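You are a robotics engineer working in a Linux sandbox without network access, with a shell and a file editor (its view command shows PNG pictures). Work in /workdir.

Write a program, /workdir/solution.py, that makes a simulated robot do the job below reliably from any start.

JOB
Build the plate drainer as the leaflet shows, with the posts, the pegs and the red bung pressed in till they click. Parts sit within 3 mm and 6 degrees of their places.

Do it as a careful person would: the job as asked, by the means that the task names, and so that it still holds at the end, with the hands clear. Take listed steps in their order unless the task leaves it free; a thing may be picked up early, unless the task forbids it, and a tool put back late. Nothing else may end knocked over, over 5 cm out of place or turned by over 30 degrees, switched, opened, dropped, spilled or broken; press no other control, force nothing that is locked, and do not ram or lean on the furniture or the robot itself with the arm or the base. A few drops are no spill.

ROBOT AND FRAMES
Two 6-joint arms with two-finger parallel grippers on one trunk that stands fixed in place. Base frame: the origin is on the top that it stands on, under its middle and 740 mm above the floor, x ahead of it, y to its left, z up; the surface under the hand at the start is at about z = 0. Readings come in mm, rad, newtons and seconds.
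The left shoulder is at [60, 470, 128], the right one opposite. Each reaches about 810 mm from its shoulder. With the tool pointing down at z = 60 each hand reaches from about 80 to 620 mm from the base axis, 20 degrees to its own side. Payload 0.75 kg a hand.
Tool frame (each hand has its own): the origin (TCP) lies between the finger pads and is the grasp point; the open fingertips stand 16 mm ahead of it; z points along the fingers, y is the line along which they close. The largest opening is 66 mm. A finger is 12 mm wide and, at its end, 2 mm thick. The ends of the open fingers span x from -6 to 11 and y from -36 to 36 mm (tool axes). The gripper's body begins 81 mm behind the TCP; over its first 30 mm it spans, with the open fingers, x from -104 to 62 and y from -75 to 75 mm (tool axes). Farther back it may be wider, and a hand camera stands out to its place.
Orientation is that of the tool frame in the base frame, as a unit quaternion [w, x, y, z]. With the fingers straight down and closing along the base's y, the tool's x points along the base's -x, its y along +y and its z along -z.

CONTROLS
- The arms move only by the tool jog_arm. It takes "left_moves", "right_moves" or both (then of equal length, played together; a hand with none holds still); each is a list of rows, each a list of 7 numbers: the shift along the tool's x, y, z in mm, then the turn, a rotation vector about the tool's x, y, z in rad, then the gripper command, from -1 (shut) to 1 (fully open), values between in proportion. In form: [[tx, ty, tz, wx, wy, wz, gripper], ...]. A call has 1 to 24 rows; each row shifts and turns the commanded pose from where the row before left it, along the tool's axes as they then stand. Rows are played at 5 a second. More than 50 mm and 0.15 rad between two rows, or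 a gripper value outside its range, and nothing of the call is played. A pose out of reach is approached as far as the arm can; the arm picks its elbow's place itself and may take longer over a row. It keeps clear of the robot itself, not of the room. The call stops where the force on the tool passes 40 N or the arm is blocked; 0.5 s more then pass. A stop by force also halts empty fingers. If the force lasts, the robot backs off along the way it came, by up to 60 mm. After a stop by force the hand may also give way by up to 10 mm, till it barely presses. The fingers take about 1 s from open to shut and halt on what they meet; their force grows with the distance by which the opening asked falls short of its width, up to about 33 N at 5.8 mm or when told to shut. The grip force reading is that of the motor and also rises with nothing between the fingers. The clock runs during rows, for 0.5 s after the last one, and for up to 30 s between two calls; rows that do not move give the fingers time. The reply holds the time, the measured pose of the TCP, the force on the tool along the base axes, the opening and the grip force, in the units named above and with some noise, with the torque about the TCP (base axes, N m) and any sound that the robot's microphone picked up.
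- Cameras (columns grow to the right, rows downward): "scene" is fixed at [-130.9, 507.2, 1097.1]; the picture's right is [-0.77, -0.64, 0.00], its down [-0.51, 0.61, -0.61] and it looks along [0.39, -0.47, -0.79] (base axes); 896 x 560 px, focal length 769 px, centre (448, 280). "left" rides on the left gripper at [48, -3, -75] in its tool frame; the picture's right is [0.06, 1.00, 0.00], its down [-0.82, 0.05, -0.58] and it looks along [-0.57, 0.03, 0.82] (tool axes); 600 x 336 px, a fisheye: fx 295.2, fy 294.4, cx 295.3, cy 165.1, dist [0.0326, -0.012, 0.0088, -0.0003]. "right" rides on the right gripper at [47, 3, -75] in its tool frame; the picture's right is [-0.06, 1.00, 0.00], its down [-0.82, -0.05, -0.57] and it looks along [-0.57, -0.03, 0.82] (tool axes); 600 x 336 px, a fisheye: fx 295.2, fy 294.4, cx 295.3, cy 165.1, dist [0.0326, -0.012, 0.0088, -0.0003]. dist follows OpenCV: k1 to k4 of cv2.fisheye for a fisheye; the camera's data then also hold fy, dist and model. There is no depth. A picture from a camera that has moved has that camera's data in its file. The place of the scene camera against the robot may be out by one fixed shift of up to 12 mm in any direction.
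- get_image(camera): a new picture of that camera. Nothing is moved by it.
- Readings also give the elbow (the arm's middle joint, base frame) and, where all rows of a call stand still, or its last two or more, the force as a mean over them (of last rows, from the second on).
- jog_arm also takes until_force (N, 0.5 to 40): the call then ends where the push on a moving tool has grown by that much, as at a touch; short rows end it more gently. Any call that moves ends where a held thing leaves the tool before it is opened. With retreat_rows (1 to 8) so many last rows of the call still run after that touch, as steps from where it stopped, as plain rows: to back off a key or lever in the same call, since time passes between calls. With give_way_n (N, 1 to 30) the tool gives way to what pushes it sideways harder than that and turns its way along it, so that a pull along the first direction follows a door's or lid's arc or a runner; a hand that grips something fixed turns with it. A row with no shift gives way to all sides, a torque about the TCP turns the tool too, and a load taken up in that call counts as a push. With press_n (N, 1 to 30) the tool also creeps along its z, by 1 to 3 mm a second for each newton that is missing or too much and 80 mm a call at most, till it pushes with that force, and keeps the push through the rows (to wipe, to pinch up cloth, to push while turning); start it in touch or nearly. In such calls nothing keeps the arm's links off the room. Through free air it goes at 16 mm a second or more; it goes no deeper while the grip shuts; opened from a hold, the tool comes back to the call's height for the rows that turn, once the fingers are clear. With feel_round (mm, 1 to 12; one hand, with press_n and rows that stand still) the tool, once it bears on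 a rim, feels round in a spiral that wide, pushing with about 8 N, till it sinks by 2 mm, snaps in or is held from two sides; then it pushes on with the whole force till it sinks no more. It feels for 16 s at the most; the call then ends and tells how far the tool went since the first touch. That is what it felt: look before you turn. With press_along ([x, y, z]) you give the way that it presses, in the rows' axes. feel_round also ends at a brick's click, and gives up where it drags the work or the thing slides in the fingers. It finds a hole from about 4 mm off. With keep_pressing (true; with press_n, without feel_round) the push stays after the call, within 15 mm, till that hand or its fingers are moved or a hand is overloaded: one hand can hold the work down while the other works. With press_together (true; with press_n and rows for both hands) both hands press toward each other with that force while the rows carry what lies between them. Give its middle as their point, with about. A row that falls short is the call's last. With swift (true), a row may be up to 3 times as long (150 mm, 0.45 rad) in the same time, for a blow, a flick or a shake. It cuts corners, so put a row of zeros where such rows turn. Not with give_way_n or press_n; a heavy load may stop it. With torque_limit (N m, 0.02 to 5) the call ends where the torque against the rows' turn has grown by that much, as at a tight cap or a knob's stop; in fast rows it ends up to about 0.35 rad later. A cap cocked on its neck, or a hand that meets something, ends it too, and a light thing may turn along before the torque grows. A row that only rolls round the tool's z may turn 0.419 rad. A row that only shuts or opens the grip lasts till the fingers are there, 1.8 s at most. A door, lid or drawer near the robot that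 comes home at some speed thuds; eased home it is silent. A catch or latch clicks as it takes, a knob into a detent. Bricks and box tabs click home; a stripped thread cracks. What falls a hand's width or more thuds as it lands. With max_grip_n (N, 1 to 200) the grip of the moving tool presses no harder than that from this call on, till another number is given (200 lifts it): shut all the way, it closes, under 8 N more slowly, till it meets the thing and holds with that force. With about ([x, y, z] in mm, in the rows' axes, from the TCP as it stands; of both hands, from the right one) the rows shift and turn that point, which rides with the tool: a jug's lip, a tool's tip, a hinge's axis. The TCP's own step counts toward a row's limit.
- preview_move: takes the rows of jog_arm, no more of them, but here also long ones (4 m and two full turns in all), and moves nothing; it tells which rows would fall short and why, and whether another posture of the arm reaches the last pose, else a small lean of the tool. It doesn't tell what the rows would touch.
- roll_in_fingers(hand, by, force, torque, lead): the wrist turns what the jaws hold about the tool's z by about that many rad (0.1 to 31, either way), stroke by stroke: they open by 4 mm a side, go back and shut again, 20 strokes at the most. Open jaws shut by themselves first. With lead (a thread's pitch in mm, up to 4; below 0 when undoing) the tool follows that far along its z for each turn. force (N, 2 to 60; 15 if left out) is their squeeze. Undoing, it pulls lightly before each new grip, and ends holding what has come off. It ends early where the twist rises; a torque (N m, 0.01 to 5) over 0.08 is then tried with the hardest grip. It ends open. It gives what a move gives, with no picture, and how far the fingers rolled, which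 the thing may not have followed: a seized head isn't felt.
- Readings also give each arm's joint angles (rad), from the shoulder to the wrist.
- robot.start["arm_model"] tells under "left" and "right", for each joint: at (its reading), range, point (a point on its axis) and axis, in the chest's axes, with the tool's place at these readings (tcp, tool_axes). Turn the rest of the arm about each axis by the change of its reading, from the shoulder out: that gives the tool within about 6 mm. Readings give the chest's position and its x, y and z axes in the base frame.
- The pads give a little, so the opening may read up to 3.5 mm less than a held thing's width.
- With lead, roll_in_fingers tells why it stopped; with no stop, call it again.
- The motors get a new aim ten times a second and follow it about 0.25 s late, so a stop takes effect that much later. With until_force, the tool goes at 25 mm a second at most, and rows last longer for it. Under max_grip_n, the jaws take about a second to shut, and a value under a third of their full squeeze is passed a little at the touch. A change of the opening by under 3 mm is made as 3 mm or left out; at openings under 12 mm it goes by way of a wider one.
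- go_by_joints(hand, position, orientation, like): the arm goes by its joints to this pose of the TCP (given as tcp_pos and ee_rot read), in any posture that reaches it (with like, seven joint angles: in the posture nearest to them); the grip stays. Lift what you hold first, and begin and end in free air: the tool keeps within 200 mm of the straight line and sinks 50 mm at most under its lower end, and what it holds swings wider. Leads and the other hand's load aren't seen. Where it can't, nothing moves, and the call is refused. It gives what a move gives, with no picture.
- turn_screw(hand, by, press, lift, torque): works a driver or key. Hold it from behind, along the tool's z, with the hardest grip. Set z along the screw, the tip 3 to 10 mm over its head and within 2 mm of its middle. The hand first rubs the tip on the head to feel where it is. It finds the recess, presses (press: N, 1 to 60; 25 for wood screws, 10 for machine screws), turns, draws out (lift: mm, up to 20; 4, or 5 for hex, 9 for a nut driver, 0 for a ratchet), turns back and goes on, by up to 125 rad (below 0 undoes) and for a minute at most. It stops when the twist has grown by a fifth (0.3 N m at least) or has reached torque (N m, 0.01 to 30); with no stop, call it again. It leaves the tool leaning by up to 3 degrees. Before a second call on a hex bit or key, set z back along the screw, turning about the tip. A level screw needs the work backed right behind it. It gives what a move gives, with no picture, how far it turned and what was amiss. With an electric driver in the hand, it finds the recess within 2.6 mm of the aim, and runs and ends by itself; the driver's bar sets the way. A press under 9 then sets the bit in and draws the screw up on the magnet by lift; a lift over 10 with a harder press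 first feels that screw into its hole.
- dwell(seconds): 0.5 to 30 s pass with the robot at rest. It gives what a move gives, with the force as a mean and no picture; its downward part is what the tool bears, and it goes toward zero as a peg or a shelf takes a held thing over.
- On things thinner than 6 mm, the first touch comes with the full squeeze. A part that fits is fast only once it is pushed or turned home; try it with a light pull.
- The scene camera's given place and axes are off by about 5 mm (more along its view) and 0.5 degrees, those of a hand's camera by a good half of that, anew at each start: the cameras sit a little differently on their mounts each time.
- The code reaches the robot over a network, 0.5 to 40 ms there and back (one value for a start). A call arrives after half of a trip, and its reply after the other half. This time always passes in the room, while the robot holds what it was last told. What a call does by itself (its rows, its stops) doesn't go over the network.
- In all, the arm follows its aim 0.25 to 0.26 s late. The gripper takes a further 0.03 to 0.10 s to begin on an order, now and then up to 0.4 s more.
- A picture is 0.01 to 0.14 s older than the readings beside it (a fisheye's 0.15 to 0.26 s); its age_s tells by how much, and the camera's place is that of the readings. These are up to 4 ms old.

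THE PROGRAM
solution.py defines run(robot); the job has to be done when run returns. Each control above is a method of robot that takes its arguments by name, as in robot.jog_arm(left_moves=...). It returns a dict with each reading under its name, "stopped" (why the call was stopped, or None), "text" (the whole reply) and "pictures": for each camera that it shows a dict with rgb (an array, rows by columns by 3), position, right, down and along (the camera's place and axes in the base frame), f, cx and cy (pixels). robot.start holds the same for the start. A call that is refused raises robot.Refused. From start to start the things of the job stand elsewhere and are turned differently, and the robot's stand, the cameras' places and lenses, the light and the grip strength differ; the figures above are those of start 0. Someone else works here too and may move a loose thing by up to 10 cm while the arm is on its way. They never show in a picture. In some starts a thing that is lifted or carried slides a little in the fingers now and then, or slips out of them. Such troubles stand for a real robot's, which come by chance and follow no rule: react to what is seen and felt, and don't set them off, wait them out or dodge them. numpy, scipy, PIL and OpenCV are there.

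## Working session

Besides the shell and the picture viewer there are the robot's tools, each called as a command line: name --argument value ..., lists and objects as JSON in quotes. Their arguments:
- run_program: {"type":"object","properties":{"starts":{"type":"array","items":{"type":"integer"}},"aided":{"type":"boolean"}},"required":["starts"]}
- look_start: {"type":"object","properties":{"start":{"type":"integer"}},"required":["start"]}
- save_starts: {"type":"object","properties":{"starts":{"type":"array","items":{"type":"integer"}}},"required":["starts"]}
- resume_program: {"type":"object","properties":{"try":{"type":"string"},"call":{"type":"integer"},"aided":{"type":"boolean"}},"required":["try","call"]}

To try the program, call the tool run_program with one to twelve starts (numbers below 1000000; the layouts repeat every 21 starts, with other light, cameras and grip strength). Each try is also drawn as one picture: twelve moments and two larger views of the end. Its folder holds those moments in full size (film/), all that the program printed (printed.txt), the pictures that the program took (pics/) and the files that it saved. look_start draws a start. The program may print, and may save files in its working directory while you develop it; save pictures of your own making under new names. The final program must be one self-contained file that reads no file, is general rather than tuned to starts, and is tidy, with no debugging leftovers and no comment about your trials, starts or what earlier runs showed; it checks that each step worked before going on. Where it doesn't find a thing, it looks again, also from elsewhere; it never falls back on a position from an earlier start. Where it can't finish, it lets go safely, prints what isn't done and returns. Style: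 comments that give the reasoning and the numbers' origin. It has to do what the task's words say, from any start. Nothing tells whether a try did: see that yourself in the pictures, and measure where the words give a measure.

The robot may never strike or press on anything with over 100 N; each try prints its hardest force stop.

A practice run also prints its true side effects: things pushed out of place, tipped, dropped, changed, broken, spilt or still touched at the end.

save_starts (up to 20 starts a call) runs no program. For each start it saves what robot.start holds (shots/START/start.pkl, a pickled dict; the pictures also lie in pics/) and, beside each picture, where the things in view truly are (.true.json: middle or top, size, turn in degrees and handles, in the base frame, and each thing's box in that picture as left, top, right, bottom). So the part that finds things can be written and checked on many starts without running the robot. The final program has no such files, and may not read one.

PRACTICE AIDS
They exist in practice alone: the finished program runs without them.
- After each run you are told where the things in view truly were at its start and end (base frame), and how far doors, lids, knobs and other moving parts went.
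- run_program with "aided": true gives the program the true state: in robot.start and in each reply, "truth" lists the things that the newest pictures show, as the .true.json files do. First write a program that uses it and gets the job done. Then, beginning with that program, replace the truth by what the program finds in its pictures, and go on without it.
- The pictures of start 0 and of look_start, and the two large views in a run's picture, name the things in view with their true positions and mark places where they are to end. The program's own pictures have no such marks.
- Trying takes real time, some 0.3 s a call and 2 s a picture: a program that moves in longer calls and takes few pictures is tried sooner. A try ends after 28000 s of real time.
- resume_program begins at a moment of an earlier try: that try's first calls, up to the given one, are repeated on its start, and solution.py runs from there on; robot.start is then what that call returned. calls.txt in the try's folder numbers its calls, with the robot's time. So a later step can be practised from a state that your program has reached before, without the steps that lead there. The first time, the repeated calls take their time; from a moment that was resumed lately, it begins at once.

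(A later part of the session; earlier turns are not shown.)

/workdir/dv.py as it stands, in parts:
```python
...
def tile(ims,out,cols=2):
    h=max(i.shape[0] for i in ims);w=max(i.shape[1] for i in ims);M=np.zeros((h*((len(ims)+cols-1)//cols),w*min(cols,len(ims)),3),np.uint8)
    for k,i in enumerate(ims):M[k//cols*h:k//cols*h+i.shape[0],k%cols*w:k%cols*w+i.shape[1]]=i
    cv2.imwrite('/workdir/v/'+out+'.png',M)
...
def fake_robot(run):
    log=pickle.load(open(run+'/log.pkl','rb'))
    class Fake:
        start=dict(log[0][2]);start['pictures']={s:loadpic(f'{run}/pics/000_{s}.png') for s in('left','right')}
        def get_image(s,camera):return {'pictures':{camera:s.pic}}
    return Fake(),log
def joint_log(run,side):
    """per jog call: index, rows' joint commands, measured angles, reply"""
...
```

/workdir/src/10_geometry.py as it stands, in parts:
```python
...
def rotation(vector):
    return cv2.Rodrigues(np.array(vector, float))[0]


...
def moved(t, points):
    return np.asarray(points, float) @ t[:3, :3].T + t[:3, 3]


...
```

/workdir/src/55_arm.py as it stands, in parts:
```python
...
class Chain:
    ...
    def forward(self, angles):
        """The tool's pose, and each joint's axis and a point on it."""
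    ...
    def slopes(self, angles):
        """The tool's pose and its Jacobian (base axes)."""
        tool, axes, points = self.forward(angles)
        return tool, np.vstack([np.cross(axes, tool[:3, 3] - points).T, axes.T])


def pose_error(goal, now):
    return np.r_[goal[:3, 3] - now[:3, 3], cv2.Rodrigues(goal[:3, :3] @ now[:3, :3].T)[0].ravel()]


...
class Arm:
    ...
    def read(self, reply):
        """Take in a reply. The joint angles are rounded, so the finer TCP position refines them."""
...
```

run_program --starts '[0,1,2,3,4,5]' --aided true

```text
start 0: the program ran to its end; ended at 115 s after 98 calls; force stops 0; side effects: none; picture: runs/008_start0/film.png
truly, at the start (base frame, mm): drainer base middle [411.0, -190.0, 16.0], turned -86.0 degrees; plate hoop middle [358.0, 160.0, 52.0], turned -92.0 degrees; plate hoop middle [357.0, 130.0, 52.0], turned -92.0 degrees; plate hoop middle [356.0, 100.0, 52.0], turned -92.0 degrees; plate hoop middle [355.0, 70.0, 52.0], turned -92.0 degrees; plate hoop middle [354.0, 40.0, 52.0], turned -92.0 degrees; plate hoop middle [353.0, 10.0, 52.0], turned -92.0 degrees; spoon caddy middle [456.0, -456.0, 43.0], turned -56.0 degrees; caddy divider middle [359.0, 190.0, 81.0], turned -2.0 degrees; long rail middle [153.0, -71.0, 5.0], turned 76.0 degrees; short rail middle [383.0, 251.0, 5.0], turned -6.0 degrees; long rail middle [226.0, -340.0, 5.0], turned -90.0 degrees; short rail middle [476.0, 90.0, 5.0], turned -91.0 degrees; drain bung middle [625.0, 110.0, 13.0], turned -159.0 degrees; corner post middle [279.0, -411.0, 60.0], turned -65.0 degrees; corner post middle [298.0, -452.0, 60.0], turned -65.0 degrees
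truly, at the end (base frame, mm): drainer base middle [411.0, -190.0, 16.0], turned -86.0 degrees; plate hoop middle [358.0, 160.0, 52.0], turned -92.0 degrees; plate hoop middle [357.0, 130.0, 52.0], turned -92.0 degrees; plate hoop middle [356.0, 100.0, 52.0], turned -92.0 degrees; plate hoop middle [355.0, 70.0, 52.0], turned -92.0 degrees; plate hoop middle [354.0, 40.0, 52.0], turned -92.0 degrees; plate hoop middle [353.0, 10.0, 52.0], turned -92.0 degrees; spoon caddy middle [456.0, -456.0, 43.0], turned -56.0 degrees; caddy divider middle [359.0, 190.0, 81.0], turned -2.0 degrees; long rail middle [153.0, -71.0, 5.0], turned 76.0 degrees; short rail middle [383.0, 251.0, 5.0], turned -6.0 degrees; long rail middle [226.0, -340.0, 5.0], turned -90.0 degrees; short rail middle [476.0, 90.0, 5.0], turned -91.0 degrees; drain bung middle [625.0, 110.0, 13.0], turned -159.0 degrees; corner post middle [279.0, -411.0, 60.0], turned -65.0 degrees; corner post middle [298.0, -452.0, 60.0], turned -65.0 degrees
[ 0.66  0.06  1.71  0.01  1.21 -0.04]
real time 147 from 12:44:18

start 1: the program ran to its end; ended at 113 s after 98 calls; force stops 0; side effects: none; picture: runs/008_start1/film.png
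truly, at the start (base frame, mm): drainer base middle [404.0, -223.0, 16.0], turned -90.0 degrees; plate hoop middle [401.0, 131.0, 52.0], turned -110.0 degrees; plate hoop middle [391.0, 103.0, 52.0], turned -110.0 degrees; plate hoop middle [381.0, 75.0, 52.0], turned -110.0 degrees; plate hoop middle [370.0, 47.0, 52.0], turned -110.0 degrees; plate hoop middle [360.0, 19.0, 52.0], turned -110.0 degrees; plate hoop middle [350.0, -10.0, 52.0], turned -110.0 degrees; spoon caddy middle [451.0, -516.0, 43.0], turned -106.0 degrees; caddy divider middle [411.0, 160.0, 81.0], turned -20.0 degrees; long rail middle [135.0, -191.0, 5.0], turned 56.0 degrees; short rail middle [248.0, 49.0, 5.0], turned -95.0 degrees; long rail middle [316.0, -603.0, 5.0], turned -9.0 degrees; short rail middle [500.0, 77.0, 5.0], turned -88.0 degrees; drain bung middle [575.0, 170.0, 13.0], turned -70.0 degrees; corner post middle [206.0, -451.0, 60.0], turned -57.0 degrees; corner post middle [230.0, -489.0, 60.0], turned -57.0 degrees
truly, at the end (base frame, mm): drainer base middle [404.0, -223.0, 16.0], turned -90.0 degrees; plate hoop middle [401.0, 131.0, 52.0], turned -110.0 degrees; plate hoop middle [391.0, 103.0, 52.0], turned -110.0 degrees; plate hoop middle [381.0, 75.0, 52.0], turned -110.0 degrees; plate hoop middle [370.0, 47.0, 52.0], turned -110.0 degrees; plate hoop middle [360.0, 19.0, 52.0], turned -110.0 degrees; plate hoop middle [350.0, -10.0, 52.0], turned -110.0 degrees; spoon caddy middle [451.0, -516.0, 43.0], turned -106.0 degrees; caddy divider middle [411.0, 160.0, 81.0], turned -20.0 degrees; long rail middle [135.0, -191.0, 5.0], turned 56.0 degrees; short rail middle [248.0, 49.0, 5.0], turned -95.0 degrees; long rail middle [316.0, -603.0, 5.0],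 turned -9.0 degrees; short rail middle [500.0, 77.0, 5.0], turned -88.0 degrees; drain bung middle [575.0, 170.0, 13.0], turned -70.0 degrees; corner post middle [206.0, -451.0, 60.0], turned -57.0 degrees; corner post middle [230.0, -489.0, 60.0], turned -57.0 degrees
[ 0.67  0.06  1.71  0.    1.2  -0.04]
real time 142 from 12:44:19

start 2: the program ran to its end; ended at 114 s after 98 calls; force stops 0; side effects: none; picture: runs/008_start2/film.png
truly, at the start (base frame, mm): drainer base middle [410.0, -184.0, 16.0], turned -90.0 degrees; plate hoop middle [342.0, 186.0, 52.0], turned -84.0 degrees; plate hoop middle [345.0, 156.0, 52.0], turned -84.0 degrees; plate hoop middle [348.0, 126.0, 52.0], turned -84.0 degrees; plate hoop middle [351.0, 96.0, 52.0], turned -84.0 degrees; plate hoop middle [354.0, 66.0, 52.0], turned -84.0 degrees; plate hoop middle [357.0, 36.0, 52.0], turned -84.0 degrees; spoon caddy middle [457.0, -514.0, 43.0], turned 180.0 degrees; caddy divider middle [339.0, 216.0, 81.0], turned 6.0 degrees; long rail middle [228.0, 126.0, 5.0], turned 98.0 degrees; short rail middle [440.0, 156.0, 5.0], turned -89.0 degrees; long rail middle [208.0, -228.0, 5.0], turned 79.0 degrees; short rail middle [495.0, 173.0, 5.0], turned -85.0 degrees; drain bung middle [117.0, -61.0, 13.0], turned -78.0 degrees; corner post middle [260.0, -424.0, 60.0], turned -95.0 degrees; corner post middle [256.0, -469.0, 60.0], turned -95.0 degrees
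truly, at the end (base frame, mm): drainer base middle [410.0, -184.0, 16.0], turned -90.0 degrees; plate hoop middle [342.0, 186.0, 52.0], turned -84.0 degrees; plate hoop middle [345.0, 156.0, 52.0], turned -84.0 degrees; plate hoop middle [348.0, 126.0, 52.0], turned -84.0 degrees; plate hoop middle [351.0, 96.0, 52.0], turned -84.0 degrees; plate hoop middle [354.0, 66.0, 52.0], turned -84.0 degrees; plate hoop middle [357.0, 36.0, 52.0], turned -84.0 degrees; spoon caddy middle [457.0, -514.0, 43.0], turned 180.0 degrees; caddy divider middle [339.0, 216.0, 81.0], turned 6.0 degrees; long rail middle [228.0, 126.0, 5.0], turned 98.0 degrees; short rail middle [440.0, 156.0, 5.0], turned -89.0 degrees; long rail middle [208.0, -228.0, 5.0], turned 79.0 degrees; short rail middle [495.0, 173.0, 5.0], turned -85.0 degrees; drain bung middle [117.0, -61.0, 13.0], turned -78.0 degrees; corner post middle [260.0, -424.0, 60.0], turned -95.0 degrees; corner post middle [256.0, -469.0, 60.0], turned -95.0 degrees
[ 0.66  0.07  1.7   0.    1.21 -0.04]
real time 144 from 12:44:13

start 3: the program ran to its end; ended at 113 s after 98 calls; force stops 0; side effects: none; picture: runs/008_start3/film.png
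truly, at the start (base frame, mm): drainer base middle [397.0, -180.0, 16.0], turned -81.0 degrees; plate hoop middle [344.0, 192.0, 52.0], turned -97.0 degrees; plate hoop middle [340.0, 162.0, 52.0], turned -97.0 degrees; plate hoop middle [337.0, 133.0, 52.0], turned -97.0 degrees; plate hoop middle [333.0, 103.0, 52.0], turned -97.0 degrees; plate hoop middle [329.0, 73.0, 52.0], turned -97.0 degrees; plate hoop middle [326.0, 43.0, 52.0], turned -97.0 degrees; spoon caddy middle [468.0, -448.0, 43.0], turned -99.0 degrees; caddy divider middle [348.0, 222.0, 81.0], turned -7.0 degrees; long rail middle [230.0, -6.0, 5.0], turned -95.0 degrees; short rail middle [127.0, 226.0, 5.0], turned -143.0 degrees; long rail middle [107.0, -179.0, 5.0], turned 73.0 degrees; short rail middle [588.0, 134.0, 5.0], turned -175.0 degrees; drain bung middle [166.0, 5.0, 13.0], turned -39.0 degrees; corner post middle [334.0, -396.0, 60.0], turned -110.0 degrees; corner post middle [319.0, -439.0, 60.0], turned -110.0 degrees
truly, at the end (base frame, mm): drainer base middle [397.0, -180.0, 16.0], turned -81.0 degrees; plate hoop middle [344.0, 192.0, 52.0], turned -97.0 degrees; plate hoop middle [340.0, 162.0, 52.0], turned -97.0 degrees; plate hoop middle [337.0, 133.0, 52.0], turned -97.0 degrees; plate hoop middle [333.0, 103.0, 52.0], turned -97.0 degrees; plate hoop middle [329.0, 73.0, 52.0], turned -97.0 degrees; plate hoop middle [326.0, 43.0, 52.0], turned -97.0 degrees; spoon caddy middle [468.0, -448.0, 43.0], turned -99.0 degrees; caddy divider middle [348.0, 222.0, 81.0], turned -7.0 degrees; long rail middle [230.0, -6.0, 5.0], turned -95.0 degrees; short rail middle [127.0, 226.0, 5.0], turned -143.0 degrees; long rail middle [107.0, -179.0, 5.0], turned 73.0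 degrees; short rail middle [588.0, 134.0, 5.0], turned -175.0 degrees; drain bung middle [166.0, 5.0, 13.0], turned -39.0 degrees; corner post middle [334.0, -396.0, 60.0], turned -110.0 degrees; corner post middle [319.0, -439.0, 60.0], turned -110.0 degrees
[ 0.81  0.58  0.93 -0.02  1.47  0.11]
real time 127 from 12:44:57

start 4: the program ran to its end; ended at 114 s after 98 calls; force stops 0; side effects: none; picture: runs/008_start4/film.png
truly, at the start (base frame, mm): drainer base middle [409.0, -158.0, 16.0], turned -93.0 degrees; plate hoop middle [289.0, 186.0, 52.0], turned -82.0 degrees; plate hoop middle [293.0, 156.0, 52.0], turned -82.0 degrees; plate hoop middle [297.0, 126.0, 52.0], turned -82.0 degrees; plate hoop middle [301.0, 97.0, 52.0], turned -82.0 degrees; plate hoop middle [305.0, 67.0, 52.0], turned -82.0 degrees; plate hoop middle [309.0, 37.0, 52.0], turned -82.0 degrees; spoon caddy middle [429.0, -413.0, 43.0], turned -14.0 degrees; caddy divider middle [285.0, 216.0, 81.0], turned 8.0 degrees; long rail middle [161.0, -245.0, 5.0], turned -103.0 degrees; short rail middle [446.0, 134.0, 5.0], turned -91.0 degrees; long rail middle [366.0, -535.0, 5.0], turned -2.0 degrees; short rail middle [631.0, 123.0, 5.0], turned 28.0 degrees; drain bung middle [162.0, 39.0, 13.0], turned 54.0 degrees; corner post middle [281.0, -358.0, 60.0], turned -91.0 degrees; corner post middle [280.0, -403.0, 60.0], turned -91.0 degrees
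truly, at the end (base frame, mm): drainer base middle [409.0, -158.0, 16.0], turned -93.0 degrees; plate hoop middle [289.0, 186.0, 52.0], turned -82.0 degrees; plate hoop middle [293.0, 156.0, 52.0], turned -82.0 degrees; plate hoop middle [297.0, 126.0, 52.0], turned -82.0 degrees; plate hoop middle [301.0, 97.0, 52.0], turned -82.0 degrees; plate hoop middle [305.0, 67.0, 52.0], turned -82.0 degrees; plate hoop middle [309.0, 37.0, 52.0], turned -82.0 degrees; spoon caddy middle [429.0, -413.0, 43.0], turned -14.0 degrees; caddy divider middle [285.0, 216.0, 81.0], turned 8.0 degrees; long rail middle [161.0, -245.0, 5.0], turned -103.0 degrees; short rail middle [446.0, 134.0, 5.0], turned -91.0 degrees; long rail middle [366.0, -535.0, 5.0], turned -2.0 degrees; short rail middle [631.0, 123.0, 5.0], turned 28.0 degrees; drain bung middle [162.0, 39.0, 13.0], turned 54.0 degrees; corner post middle [281.0, -358.0, 60.0], turned -91.0 degrees; corner post middle [280.0, -403.0, 60.0], turned -91.0 degrees
[ 0.8   0.57  0.96 -0.02  1.46  0.1 ]
real time 130 from 12:44:59

start 5: the program ran to its end; ended at 111 s after 98 calls; force stops 0; side effects: none; picture: runs/008_start5/film.png
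truly, at the start (base frame, mm): drainer base middle [372.0, -153.0, 16.0], turned -94.0 degrees; plate hoop middle [331.0, 218.0, 52.0], turned -93.0 degrees; plate hoop middle [330.0, 188.0, 52.0], turned -93.0 degrees; plate hoop middle [329.0, 158.0, 52.0], turned -93.0 degrees; plate hoop middle [327.0, 128.0, 52.0], turned -93.0 degrees; plate hoop middle [326.0, 98.0, 52.0], turned -93.0 degrees; plate hoop middle [324.0, 68.0, 52.0], turned -93.0 degrees; spoon caddy middle [424.0, -416.0, 43.0], turned -160.0 degrees; caddy divider middle [333.0, 248.0, 81.0], turned -3.0 degrees; long rail middle [226.0, -10.0, 5.0], turned -90.0 degrees; short rail middle [441.0, 225.0, 5.0], turned 86.0 degrees; long rail middle [72.0, -224.0, 5.0], turned -143.0 degrees; short rail middle [525.0, 147.0, 5.0], turned -83.0 degrees; drain bung middle [103.0, -38.0, 13.0], turned -173.0 degrees; corner post middle [264.0, -413.0, 60.0], turned -118.0 degrees; corner post middle [243.0, -453.0, 60.0], turned -118.0 degrees
truly, at the end (base frame, mm): drainer base middle [372.0, -153.0, 16.0], turned -94.0 degrees; plate hoop middle [331.0, 218.0, 52.0], turned -93.0 degrees; plate hoop middle [330.0, 188.0, 52.0], turned -93.0 degrees; plate hoop middle [329.0, 158.0, 52.0], turned -93.0 degrees; plate hoop middle [327.0, 128.0, 52.0], turned -93.0 degrees; plate hoop middle [326.0, 98.0, 52.0], turned -93.0 degrees; plate hoop middle [324.0, 68.0, 52.0], turned -93.0 degrees; spoon caddy middle [424.0, -416.0, 43.0], turned -160.0 degrees; caddy divider middle [333.0, 248.0, 81.0], turned -3.0 degrees; long rail middle [226.0, -10.0, 5.0], turned -90.0 degrees; short rail middle [441.0, 225.0, 5.0], turned 86.0 degrees; long rail middle [72.0, -224.0, 5.0], turned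 -143.0 degrees; short rail middle [525.0, 147.0, 5.0], turned -83.0 degrees; drain bung middle [103.0, -38.0, 13.0], turned -173.0 degrees; corner post middle [264.0, -413.0, 60.0], turned -118.0 degrees; corner post middle [243.0, -453.0, 60.0], turned -118.0 degrees
[ 0.8   0.57  0.96 -0.02  1.46  0.1 ]
real time 144 from 12:44:18
```

```bash
cd /workdir && cat >> dv.py <<'E'
def plot(series,w=600,h=260,title=''):
    im=np.full((h,w,3),255,np.uint8);al=np.concatenate([np.asarray(s,float) for s in series]);lo,hi=al.min(),al.max();hi+=1e-9
    cols=[(0,0,0),(0,0,255),(255,0,0),(0,150,0),(200,0,200),(0,160,200),(120,120,120)]
    for s,c in zip(series,cols):
        pts=np.c_[np.linspace(10,w-10,len(s)),h-10-(np.asarray(s)-lo)/(hi-lo)*(h-30)]
        cv2.polylines(im,[(pts*16).astype(np.int32)],False,c,1,cv2.LINE_AA,4)
        for p in pts:cv2.circle(im,tuple(p.astype(int)),2,c,-1)
    cv2.putText(im,f'{title} [{lo:.1f},{hi:.1f}]',(5,14),0,0.45,(0,0,0));return im
E
cat > t3.py <<'E'
from dv import *
ims=[]
for n in range(6):
    run=f'runs/008_start{n}';J=joint_log(run,'right')[1:]
    rob,_=fake_robot(run);A=Arm(rob,'right')
    for b,j in enumerate([(0,3),(1,4),(2,5)][n%3]):
        seg=J[b*48:b*48+48];c=np.array([s[1][-1] for s in seg]);q=np.array([s[2] for s in seg])
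        tau=np.array([A.chain.slopes(s[2])[1].T@np.r_[np.array(s[3]['right_contact_force'])/1000,s[3]['right_ft_torque']] for s in seg])
        ims.append(plot([(c[:44,j]-c[0,j])*1e3,(q[:44,j]-c[0,j])*1e3]+[(q[:44,k]-q[0,k])*1e3 for k in range(6) if k!=j],title=f'{n} joint {j}'))
        print(n,j,'tau',tau[:44:2,j]);print('   after big step',((c-q)[44:,j]*1e3))
tile(ims,'a',3)
E
python3 t3.py
```

```text
0 0 tau [-0.03  0.07 -0.12 -0.1  -0.52 -0.05  0.12 -0.26  0.53 -0.   -0.01 -0.24  0.11 -0.36 -0.11  0.44  0.24 -0.09  0.48  0.28  0.12 -0.09]
   after big step [3.6  3.51 3.51 3.49]
0 3 tau [-0.04 -0.    0.14 -0.02 -0.13 -0.01 -0.1  -0.09  0.1  -0.02 -0.16  0.11  0.18 -0.12  0.01  0.05 -0.09  0.1  -0.02  0.   -0.04  0.15]
   after big step [1.7  1.34 1.34 0.65]
1 1 tau [ 0.28  0.63 -0.49 -0.37 -0.7  -1.1  -0.36 -0.57 -0.46 -0.8  -0.15 -0.33  0.11 -0.06  0.29  0.65  1.44  1.05  1.6   1.07 -0.02  0.58]
   after big step [8.21 7.85 6.8  7.24]
1 4 tau [ 0.26  0.2   0.73  0.15  0.16  1.12  0.96  0.22  0.51  0.37  0.12  0.12  0.74  0.64  0.8  -0.44 -0.1   0.37  0.51 -0.18 -0.19  0.61]
   after big step [8.01 7.75 7.82 6.01]
2 2 tau [-1.47 -1.54 -1.04 -1.46 -1.35 -2.03 -1.18 -1.21 -1.13 -0.26 -1.94 -0.93 -1.07  0.35  2.16 -0.34  2.18  2.89  0.77  1.47  2.33  2.49]
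   after big step [13.43 11.76 11.52 10.08]
2 5 tau [ 0.02  0.02 -0.    0.03  0.01  0.02 -0.02 -0.04 -0.02 -0.02  0.    0.02 -0.01  0.02  0.02  0.03  0.01  0.01  0.04 -0.02 -0.04  0.01]
   after big step [1.23 1.23 1.25 1.22]
3 0 tau [ 0.31 -0.2  -0.14 -0.71  0.06 -0.27 -0.38  0.15 -0.41 -0.22 -0.09 -0.37  0.65  0.3  -0.28  0.27 -0.16  0.37  0.19  0.25 -0.13 -0.03]
   after big step [-9.54 -8.02 -7.91 -7.8 ]
3 3 tau [ 0.08 -0.02  0.19  0.01 -0.17 -0.12 -0.05 -0.06  0.02 -0.09  0.1   0.06 -0.1   0.03 -0.12 -0.11  0.06  0.04 -0.2  -0.09  0.01  0.01]
   after big step [11.44  9.88  9.85  9.82]
4 1 tau [ 1.33 -0.19 -0.15  0.97 -1.74 -1.71 -0.23  0.82  2.4  -1.12  0.89 -0.01 -2.07  0.4   0.91  0.61 -0.73  1.68  0.65  2.35  1.08  0.72]
   after big step [4.7  4.32 3.87 3.34]
4 4 tau [ 1.45  2.6   1.13 -0.34 -0.3   0.33  1.37  1.32 -1.09  0.35  1.05  0.14  1.84  1.33 -1.21  0.68  0.77  2.54  0.68 -0.17 -0.92 -0.06]
   after big step [-0.31 -0.72 -0.83 -1.92]
5 2 tau [ 3.35  2.19 -1.32  0.64 -0.69 -0.14 -1.89  0.03 -1.43  0.99  0.71  1.3   0.96 -0.38  0.91  3.02  0.43 -0.2   0.6   0.48  1.07  0.78]
   after big step [-1.99 -3.33 -3.37 -3.76]
5 5 tau [ 0.03 -0.02 -0.02 -0.01 -0.06 -0.04 -0.01  0.01 -0.02 -0.02 -0.02  0.01  0.01  0.02  0.02  0.04  0.05  0.06  0.01  0.01 -0.01  0.03]
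   after big step [3.98 3.98 3.98 4.  ]
```

View /workdir/v/a.png

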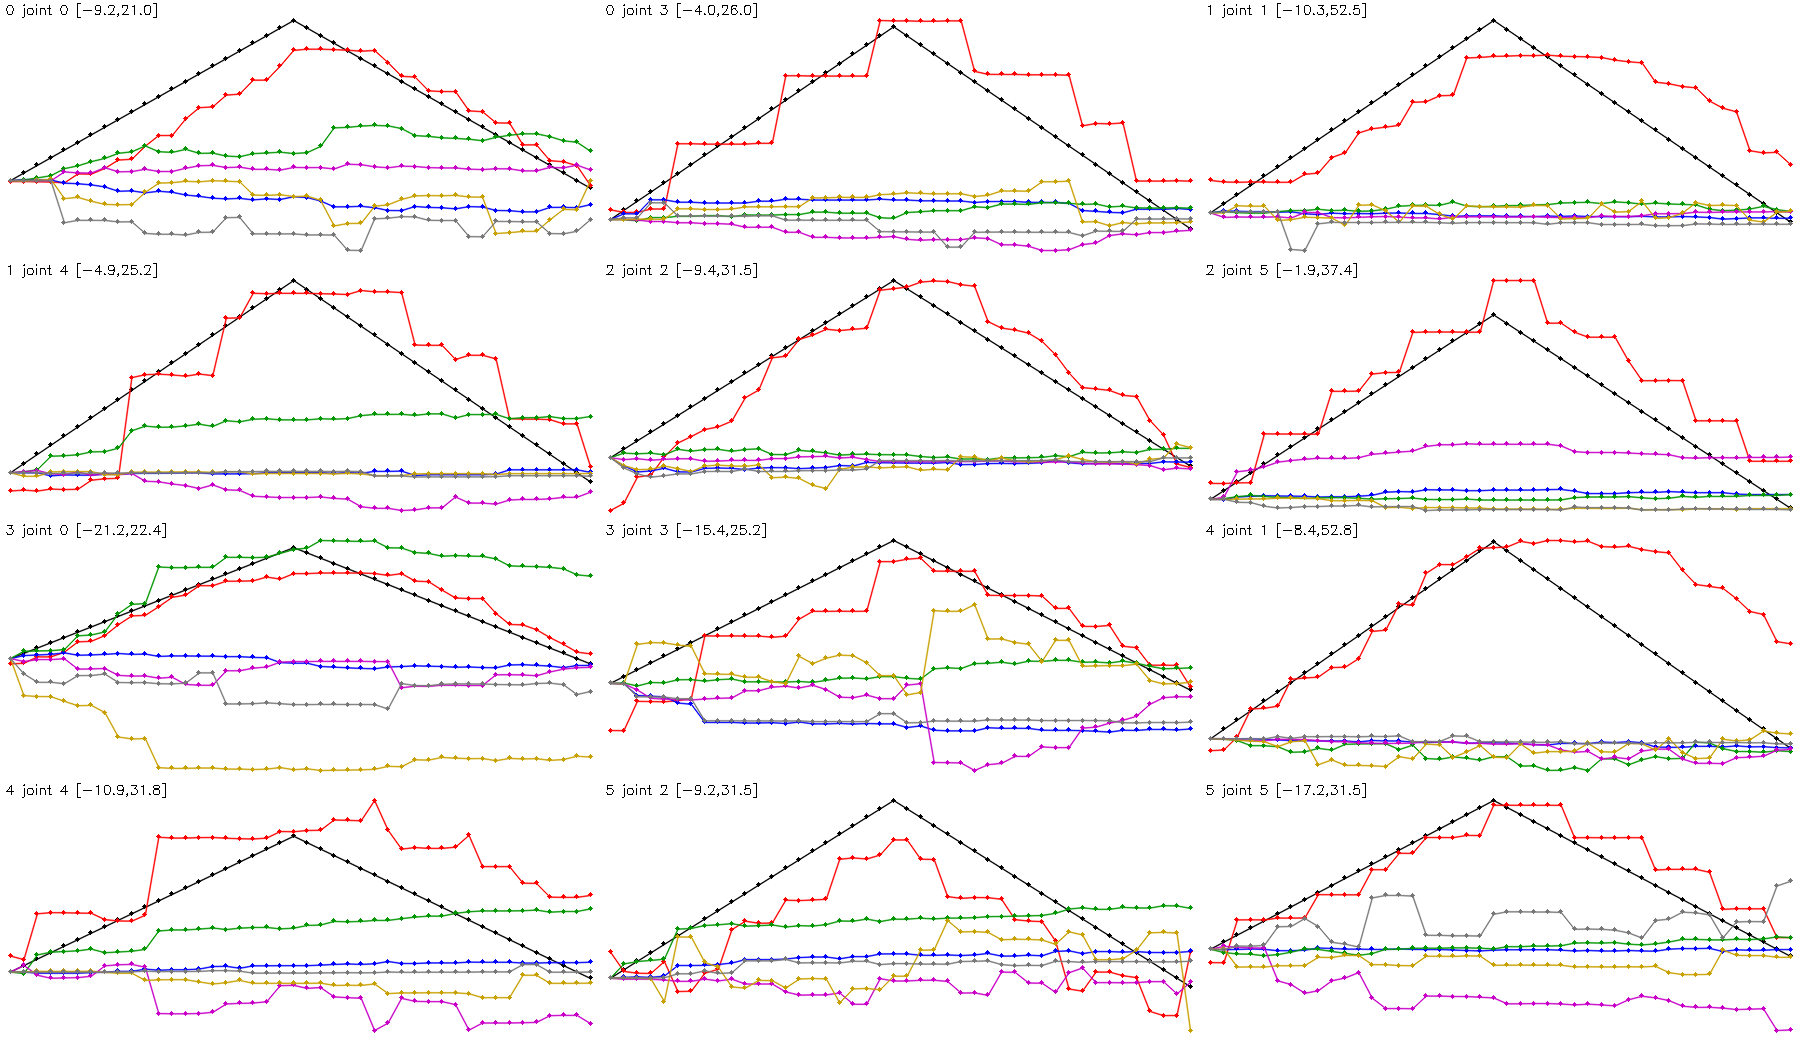

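```bash
cd /workdir && cat > t3.py <<'E'
from dv import *
np.set_printoptions(precision=1)
for n,b in((3,0),(4,1),(0,1)):
    run=f'runs/008_start{n}';J=joint_log(run,'right')[1:]
    rob,_=fake_robot(run);A=Arm(rob,'right');print(n,b)
    for i,cs,q,o,k in J[b*48:b*48+24]:
        e=pose_error(A.chain.forward(cs[-1])[0],A.chain.forward(q)[0]);q0=rotation(Z*-q[0])
        tau=A.chain.slopes(q)[1].T@np.r_[np.array(o['right_contact_force'])/1000,o['right_ft_torque']]
        print(i,'lag',(cs[-1]-q)*1e3,'err',q0@e[:3],q0@e[3:]*1e3,'tau',(tau*10).round(0),round(o['clock'],2))
print(J[3][3]['text'])
E
python3 t3.py
```

```text
3 0
3 lag [  1.   -5.1  15.4  -0.5 -19.   -4.9] err [ 0.8  0.5 -1.7] [-1.3 -8.5  6.2] tau [ 3.  8. 21.  2. 18. -0.] 4.8
4 lag [  1.9  -5.6  14.    0.1 -12.   -2.1] err [-0.4  1.1 -1.2] [-0.3 -3.5  4.2] tau [  4. -10. -16.   2.  -9.   0.] 6.0
5 lag [  1.7  -5.7  14.   -0.3 -11.8  -0.4] err [-0.4  0.9 -1.1] [-0.4 -3.6  2.3] tau [-2. -5.  1. -0.  4. -0.] 7.1
6 lag [  2.7  -5.9  13.9  -0.3 -11.8  -0.4] err [-0.4  1.4 -1. ] [-0.4 -3.7  3.3] tau [ 2. -3.  2.  1.  4.  0.] 8.2
7 lag [  2.8  -6.1  13.7  -0.5 -10.9  -0.2] err [-0.6  1.4 -0.8] [-0.5 -3.3  3.2] tau [ -1. -15. -15.  -0.  -5.   0.] 9.3
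8 lag [  1.8  -5.7  11.1   1.5 -10.1  -1.7] err [-0.2  1.3 -0.3] [ 1.2 -4.6  3.8] tau [ -2. -13.  -9.  -1.  -1.  -1.] 10.5
9 lag [  2.7  -5.7  10.9   1.5 -10.1  -1.7] err [-0.2  1.8 -0.2] [ 1.2 -4.9  4.7] tau [-7. -6. -5. -2. -1. -0.] 11.6
10 lag [ 2.6 -5.9 10.4  1.4 -8.8 -2. ] err [-0.4  1.7  0. ] [ 1.  -4.2  4.9] tau [ -2. -12. -13.  -0.  -5.   0.] 12.7
11 lag [ 1.6 -6.   6.9  2.7 -4.1 -0.4] err [-0.7  1.4  1.1] [ 2.6 -3.2  2.2] tau [  1. -15. -21.   0. -11.  -0.] 13.8
12 lag [ 0.9 -5.9  5.1  2.8 -3.8 -0.4] err [-0.4  1.1  1.6] [ 2.8 -4.5  1.5] tau [  1. -14. -24.   0. -14.  -0.] 14.9
13 lag [ 1.8 -5.9  5.   2.8 -3.8 -0.4] err [-0.4  1.5  1.7] [ 2.7 -4.7  2.4] tau [ -3. -13. -24.  -1. -15.   0.] 16.1
14 lag [ 1.2 -5.5 -1.9  3.2  1.7 -0.2] err [-0.2  1.3  3.6] [ 3.2 -5.7  1.4] tau [ -1.  -9. -24.  -0. -17.   0.] 17.2
15 lag [ 0.4 -5.6 -1.8  3.   1.8 -0.1] err [-0.2  0.8  3.6] [ 3.  -5.6  0.6] tau [-4.  5. -1. -1. -4.  0.] 18.3
16 lag [ 1.  -5.6 -1.8  4.4  1.8 -0.3] err [-0.2  1.4  3.6] [ 4.4 -5.6  1.4] tau [-4. -6. -9. -1. -6. -0.] 19.5
17 lag [ 0.2 -5.5 -1.9  4.6  1.7 -2.2] err [-0.2  1.   3.6] [ 4.2 -5.6  2.6] tau [ 1.  5.  1.  1. -2.  0.] 20.6
18 lag [ 1.2 -5.5 -1.9  4.6  1.7 -2.2] err [-0.2  1.6  3.6] [ 4.2 -5.6  3.6] tau [  2.  -3. -13.   1. -10.   0.] 21.8
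19 lag [ 1.3 -5.4 -3.8  1.8  1.9  3.7] err [0.1 1.1 4.2] [ 2.4 -7.4 -2.2] tau [-4.  3. -0. -2. -2.  0.] 22.9
20 lag [ 2.3 -5.4 -3.8  1.8  1.9  3.7] err [0.1 1.6 4.2] [ 2.4 -7.4 -1.2] tau [ 2.  1. -1.  0. -1.  0.] 24.1
21 lag [ 3.3 -5.3 -3.7  1.3  2.   3.6] err [0.1 2.  4. ] [ 1.9 -7.  -0.3] tau [-2.  8.  5. -1.  1. -0.] 25.2
22 lag [ 3.6 -5.2 -3.8  1.1  1.9  3.4] err [0.1 2.2 4. ] [ 1.7 -7.1  0.2] tau [  2. -13. -26.  -0. -17.  -0.] 26.3
23 lag [ 5.  -4.3 -4.5  0.2  1.6  3.6] err [0.4 2.7 3.8] [ 0.8 -7.2  1.4] tau [ -1. -10. -23.  -1. -16.  -0.] 27.4
24 lag [ 4.9 -4.2 -5.2  0.1  2.1  3.8] err [0.4 2.7 4. ] [ 0.7 -7.5  1.1] tau [  3. -11. -27.   1. -19.   0.] 28.6
25 lag [ 3.9 -4.2 -5.5  0.1  1.9  3.8] err [0.5 2.1 4.1] [ 0.7 -7.9  0.1] tau [ -4.  -9. -23.  -2. -16.  -0.] 29.7
26 lag [ 2.8 -3.6 -7.   0.   2.2  3.8] err [0.7 1.5 4.2] [ 0.7 -8.4 -0.9] tau [  1.  -9. -25.  -0. -19.  -0.] 30.8
4 1
51 lag [ 1.5  2.1  6.4 -2.4 -3.  -0.7] err [-0.6  0.4 -3.2] [-2.5  5.6  2.3] tau [ 1. -1. 14.  0. 15. -0.] 60.0
52 lag [ 1.5  2.4  5.1 -2.4 -1.1 -0.7] err [-0.8  0.4 -3. ] [-2.4  6.5  2.3] tau [ -1. -10.  -9.  -0.  -3.   0.] 61.1
53 lag [ 1.8 -1.   7.  -2.5 -8.4 -0.7] err [ 0.3  0.5 -1.5] [-2.6 -2.5  2.6] tau [-4. 16. 37. -1. 26.  0.] 62.3
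54 lag [ 1.8 -1.5  7.5 -2.5 -7.4 -0.7] err [-0.   0.5 -1.4] [-2.5 -1.4  2.6] tau [-3.  2. 15. -0. 13.  0.] 63.4
55 lag [ 1.8 -1.7  7.5 -2.5 -6.2 -0.7] err [-0.3  0.5 -1.3] [-2.6 -0.4  2.5] tau [ 3.  1. 12.  2. 11.  0.] 64.5
56 lag [ 1.8 -1.8  7.4 -2.5 -4.9 -0.7] err [-0.5  0.5 -1.3] [-2.6  0.7  2.5] tau [ -0. -13. -14.   0.  -6.  -0.] 65.7
57 lag [ 1.7 -2.1  7.1 -2.5 -3.7 -0.7] err [-0.7  0.4 -1.1] [-2.6  1.3  2.4] tau [  1. -10. -10.   1.  -3.  -0.] 66.8
58 lag [ 1.6 -1.4  5.2 -2.3 -1.3 -0.7] err [-0.8  0.4 -0.9] [-2.4  2.5  2.3] tau [  0. -10. -10.   0.  -4.  -0.] 68.0
59 lag [ 1.4 -1.6  5.  -2.1  0.1 -0.8] err [-1.   0.4 -0.7] [-2.2  3.6  2.2] tau [ 1. -7. -8.  1. -3.  0.] 69.1
60 lag [ 1.4 -1.7  5.  -2.1  1.4 -0.8] err [-1.3  0.4 -0.7] [-2.2  4.6  2.1] tau [-5.  1.  5. -1.  3. -0.] 70.2
61 lag [ 1.  -2.1  5.5 -0.8  1.5 -0.9] err [-1.4  0.4 -0.7] [-0.9  4.9  1.9] tau [ 0. -4.  2.  1.  3.  0.] 71.4
62 lag [  1.2  -5.5  14.1  -0.9 -11.8  -0.8] err [-0.5  0.5 -1.3] [-1.  -3.2  2.3] tau [ 1. 16. 38.  1. 27.  0.] 72.5
63 lag [  1.1  -5.7  14.1  -0.9 -10.5  -0.8] err [-0.8  0.4 -1.2] [-1.  -2.   2.2] tau [ 2.  5. 17.  1. 14. -0.] 73.6
64 lag [ 1.1 -5.7 14.1 -0.9 -9.3 -0.8] err [-1.   0.4 -1.2] [-1.  -0.8  2.1] tau [-2.  4. 16.  0. 13. -0.] 74.8
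65 lag [ 1.  -5.8 14.1 -0.5 -8.1 -0.8] err [-1.2  0.4 -1.2] [-0.6  0.1  2. ] tau [-3.  1. 14. -1. 13.  0.] 75.9
66 lag [ 0.5 -6.  13.9 -0.1 -7.  -1. ] err [-1.4  0.3 -1. ] [-0.2  0.9  1.7] tau [ -0. -15. -19.   0. -10.   0.] 77.0
67 lag [ 0.5 -5.7 12.3 -0.4 -5.6 -1. ] err [-1.4  0.2 -0.7] [-0.5  1.   1.6] tau [  2. -16. -21.   1. -11.  -0.] 78.2
68 lag [ 0.8 -6.  12.2 -0.8 -4.3 -0.9] err [-1.6  0.3 -0.6] [-0.9  1.9  1.8] tau [ 5. -3.  2.  2.  3.  0.] 79.3
69 lag [ 0.4 -6.1 12.1 -0.3 -3.1 -0.5] err [-1.8  0.2 -0.5] [-0.3  2.9  1. ] tau [ 1. -4.  3.  1.  3.  0.] 80.5
70 lag [ 0.4 -6.1 11.9 -0.3 -2.  -0.5] err [-2.   0.2 -0.4] [-0.3  3.7  1. ] tau [-4. -2.  3. -1.  3.  0.] 81.6
71 lag [ 0.4 -5.9  8.9 -0.3 -2.1 -0.5] err [-1.4  0.1  0.4] [-0.3  1.   1. ] tau [-1.  5. 15.  0. 10. -0.] 82.7
72 lag [ 0.4 -6.   8.8 -0.3 -0.8 -0.5] err [-1.6  0.1  0.5] [-0.3  2.   0.9] tau [ 4. -0.  2.  3.  1.  0.] 83.9
73 lag [ 0.4 -6.5  9.4 -0.2 -2.3 -0.5] err [-1.5  0.1  0.6] [-0.3  0.6  1. ] tau [4. 5. 5. 3. 1. 0.] 85.0
74 lag [ 0.3 -6.6  9.2 -0.3 -3.5 -0.6] err [-1.2  0.1  0.7] [-0.3 -0.8  0.9] tau [-2. -2.  2. -0.  2. -0.] 86.1
0 1
51 lag [ 3.5 -0.4 -0.3 -1.3 -2.5  2. ] err [0.5 1.2 0.3] [-0.9 -3.2  1.7] tau [-1.  0.  8. -0.  3. -0.] 60.7
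52 lag [ 2.7 -0.3 -0.3  0.3 -2.5  1.8] err [0.6 1.2 0.3] [ 0.6 -3.2  0.9] tau [ 0. -0.  6.  1.  3.  0.] 61.8
53 lag [ 2.7 -0.2 -0.2  1.5 -2.6  1.8] err [0.6 1.4 0.2] [ 1.7 -3.   0.6] tau [ 0. -1.  5. -0.  3.  0.] 63.0
54 lag [ 0.9 -0.6 -0.   2.2 -2.6 -0.1] err [0.5 0.8 0.4] [ 2.1 -3.2  0.6] tau [ 0.  1.  5.  0.  1. -0.] 64.1
55 lag [ 0.9 -0.6 -0.   3.4 -2.6 -0.1] err [0.5 1.  0.4] [ 3.3 -3.2  0.4] tau [ 3. -0.  5.  1.  2.  0.] 65.3
56 lag [ 1.2 -0.8  0.1 -3.9 -3.9  1.6] err [ 0.7 -0.2  0.4] [-3.6 -4.6  0.4] tau [-1.  4.  5. -2.  0. -0.] 66.4
57 lag [ 1.2 -0.8  0.1 -2.7 -3.9  1.6] err [ 0.7 -0.   0.4] [-2.4 -4.6  0.1] tau [ 1.  0.  2. -0.  0. -0.] 67.6
58 lag [ 1.3 -0.9  0.2 -1.5 -3.8  1.6] err [0.7 0.3 0.4] [-1.2 -4.5 -0. ] tau [2. 2. 6. 0. 2. 0.] 68.7
59 lag [ 1.3 -0.9  0.2 -0.3 -3.8  1.6] err [0.7 0.5 0.4] [-0.  -4.5 -0.3] tau [-2. -0.  4. -1.  2. -0.] 69.9
60 lag [ 1.3 -0.7  0.3  0.9 -3.9  1.6] err [0.7 0.7 0.3] [ 1.2 -4.3 -0.5] tau [-1.  1.  8. -1.  4.  0.] 71.0
61 lag [ 1.3 -1.   0.7  2.1 -4.2  1.6] err [0.6 0.9 0.3] [ 2.3 -4.4 -0.8] tau [-0.  1.  3. -0.  0.  0.] 72.2
62 lag [ 1.1 -0.9  0.7  3.2 -4.2  1.6] err [0.6 1.  0.3] [ 3.4 -4.4 -1.2] tau [ 1. -1.  3.  0.  2. -0.] 73.3
63 lag [ 1.1 -0.9  0.7  4.4 -4.2  1.6] err [0.6 1.3 0.3] [ 4.6 -4.4 -1.4] tau [-1.  1.  4. -1.  1. -0.] 74.5
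64 lag [ 0.8 -1.   1.4 -3.2 -4.2  2.1] err [ 0.4 -0.3  0.1] [-2.8 -3.8 -0.7] tau [-2.  2.  5. -2.  1.  0.] 75.7
65 lag [ 0.8 -1.   1.4 -2.  -4.2  2.1] err [ 0.4 -0.   0.1] [-1.6 -3.8 -1. ] tau [-1.  1.  8. -1.  4.  0.] 76.8
66 lag [ 0.9 -1.3  2.  -0.8 -5.4  2.1] err [0.5 0.2 0. ] [-0.4 -4.6 -1.2] tau [-1.  1.  6. -1.  3. -0.] 78.0
67 lag [ 0.9 -1.3  2.   0.4 -5.4  2.1] err [0.5 0.5 0.1] [ 0.8 -4.6 -1.4] tau [4. 3. 7. 1. 2. 0.] 79.1
68 lag [ 0.9 -1.2  2.1  1.6 -5.4  2.1] err [ 0.5  0.7 -0. ] [ 1.9 -4.4 -1.6] tau [-0.  3.  6. -1.  2.  0.] 80.3
69 lag [ 0.9 -1.2  2.1  2.8 -5.4  2.1] err [ 0.5  0.9 -0. ] [ 3.1 -4.4 -1.9] tau [ 1.  1.  3. -0.  1. -0.] 81.4
70 lag [ 0.9 -1.2  2.1  4.  -5.4  2.1] err [ 0.5  1.1 -0. ] [ 4.3 -4.4 -2.1] tau [-6. -1.  4. -3.  1.  0.] 82.6
71 lag [ 0.8 -0.6  2.  -2.  -5.8  3.6] err [ 0.6 -0.1 -0.2] [-1.4 -4.2 -2.6] tau [-3. -2. -0. -2.  1. -0.] 83.7
72 lag [ 0.9 -0.5  1.9 -0.8 -5.9  3.6] err [ 0.6  0.2 -0.2] [-0.2 -4.3 -2.7] tau [-1.  0.  3. -1.  3. -0.] 84.9
73 lag [ 0.9 -1.3  2.3 -2.  -6.   3.7] err [ 0.5 -0.  -0. ] [-1.4 -4.9 -2.5] tau [ 4. -2. -0.  1.  2. -0.] 86.0
74 lag [ 1.  -1.4  2.4 -3.1 -5.9  3.7] err [ 0.5 -0.2 -0.1] [-2.5 -4.8 -2.2] tau [ 0. -4. -1. -0.  2.  0.] 87.2
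clock: 8.2
left_tcp_pos: [248.6, 282.8, 260.4]
left_ee_rot: [0.003, 0.342, 0.94, -0.003]
left_contact_force: [4.1, -3.9, 3.0]
left_mean force: [3.67, -4.06, 2.89]
left_ft_torque: [0.12, 0.11, 0.01]
left_finger_gap: 66.0
left_grasp_force: 0.1
left_joint angles: [0.778, -0.311, 0.0, 1.787, 0.003, 1.656, 0.08]
left_elbow: [34.8, 494.0, 431.8]
right_tcp_pos: [379.3, -220.5, 167.1]
right_ee_rot: [0.077, -0.34, 0.937, 0.03]
right_contact_force: [3.5, 2.4, 2.1]
right_mean force: [4.26, 3.26, 2.35]
right_ft_torque: [-0.08, 0.19, -0.01]
right_finger_gap: 66.0
right_grasp_force: 0.1
right_joint angles: [0.658, 0.063, 0.0, 1.707, 0.01, 1.206, -0.042]
right_elbow: [122.2, -422.1, 424.1]
right joints allow a turn about the tool's z of: [2.967, -2.967]
chest position: [0.0, -0.1, 128.0]
chest axes: [[1.0, 0.0, 0.0], [0.0, 1.0, 0.0], [0.0, 0.0, 1.0]]
```

```bash
cd /workdir && cat > t3.py <<'E'
from dv import *
ims=[]
for n in range(6):
    run=f'runs/008_start{n}';J=joint_log(run,'right')[1:]
    rob,_=fake_robot(run);A=Arm(rob,'right')
    for b,j in enumerate([(0,3),(1,4),(2,5)][n%3]):
        seg=J[b*48:b*48+44];Rz=rotation(-Z*seg[0][2][0])
        c=np.array([Rz@moved(A.chain.forward(s[1][-1])[0],(0,0,80)) for s in seg]);q=np.array([Rz@moved(A.chain.forward(s[2])[0],(0,0,80)) for s in seg])
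        e=q-c
        ims.append(plot([e[:,0],e[:,1],np.full(44,-3),np.full(44,3)],title=f'{n} joint {j}: radial black, tang. red; travel {np.ptp(c,axis=0).round(1)}'))
tile(ims,'a',3)
E
python3 t3.py
```

```text
(no output)
```

View /workdir/v/a.png

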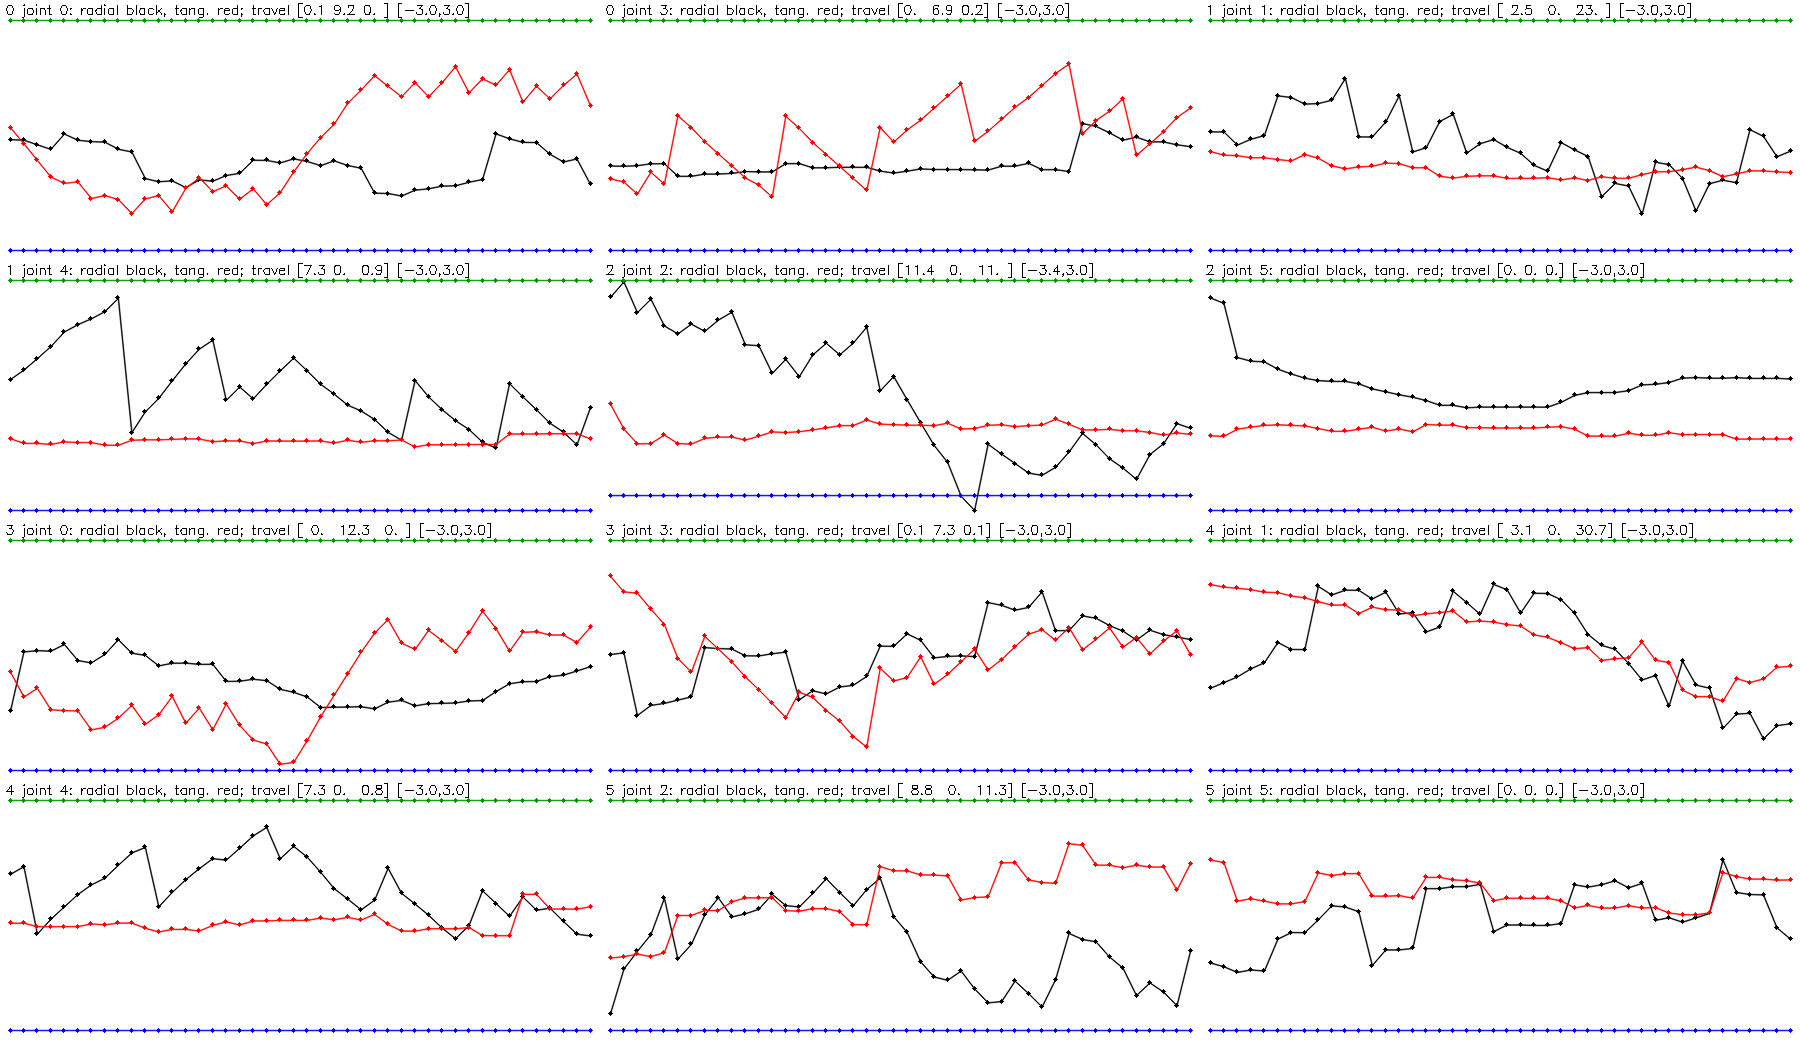

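```bash
cd /workdir && cat > t3.py <<'E'
from dv import *
ims=[]
for n in (0,3,5):
    rob,log=fake_robot(f'runs/008_start{n}');A=Arm(rob,'left');q=[];F=[]
    for _,k,o in log[1:]:A.read(o);q.append(A.angles.copy());F.append(A.force)
    q=np.array(q);F=np.array(F);ims.append(plot(list(((q-q[0])*1e3).T),title='left idle joints'));ims.append(plot(list(F.T),title='force'))
    A=Arm(rob,'right');F=[o['right_mean force'] for _,k,o in log[1:] if 'right_mean force' in o];ims.append(plot(list(np.array(F).T),title='right force'))
tile(ims,'a',3)
E
python3 t3.py
```

```text
(no output)
```

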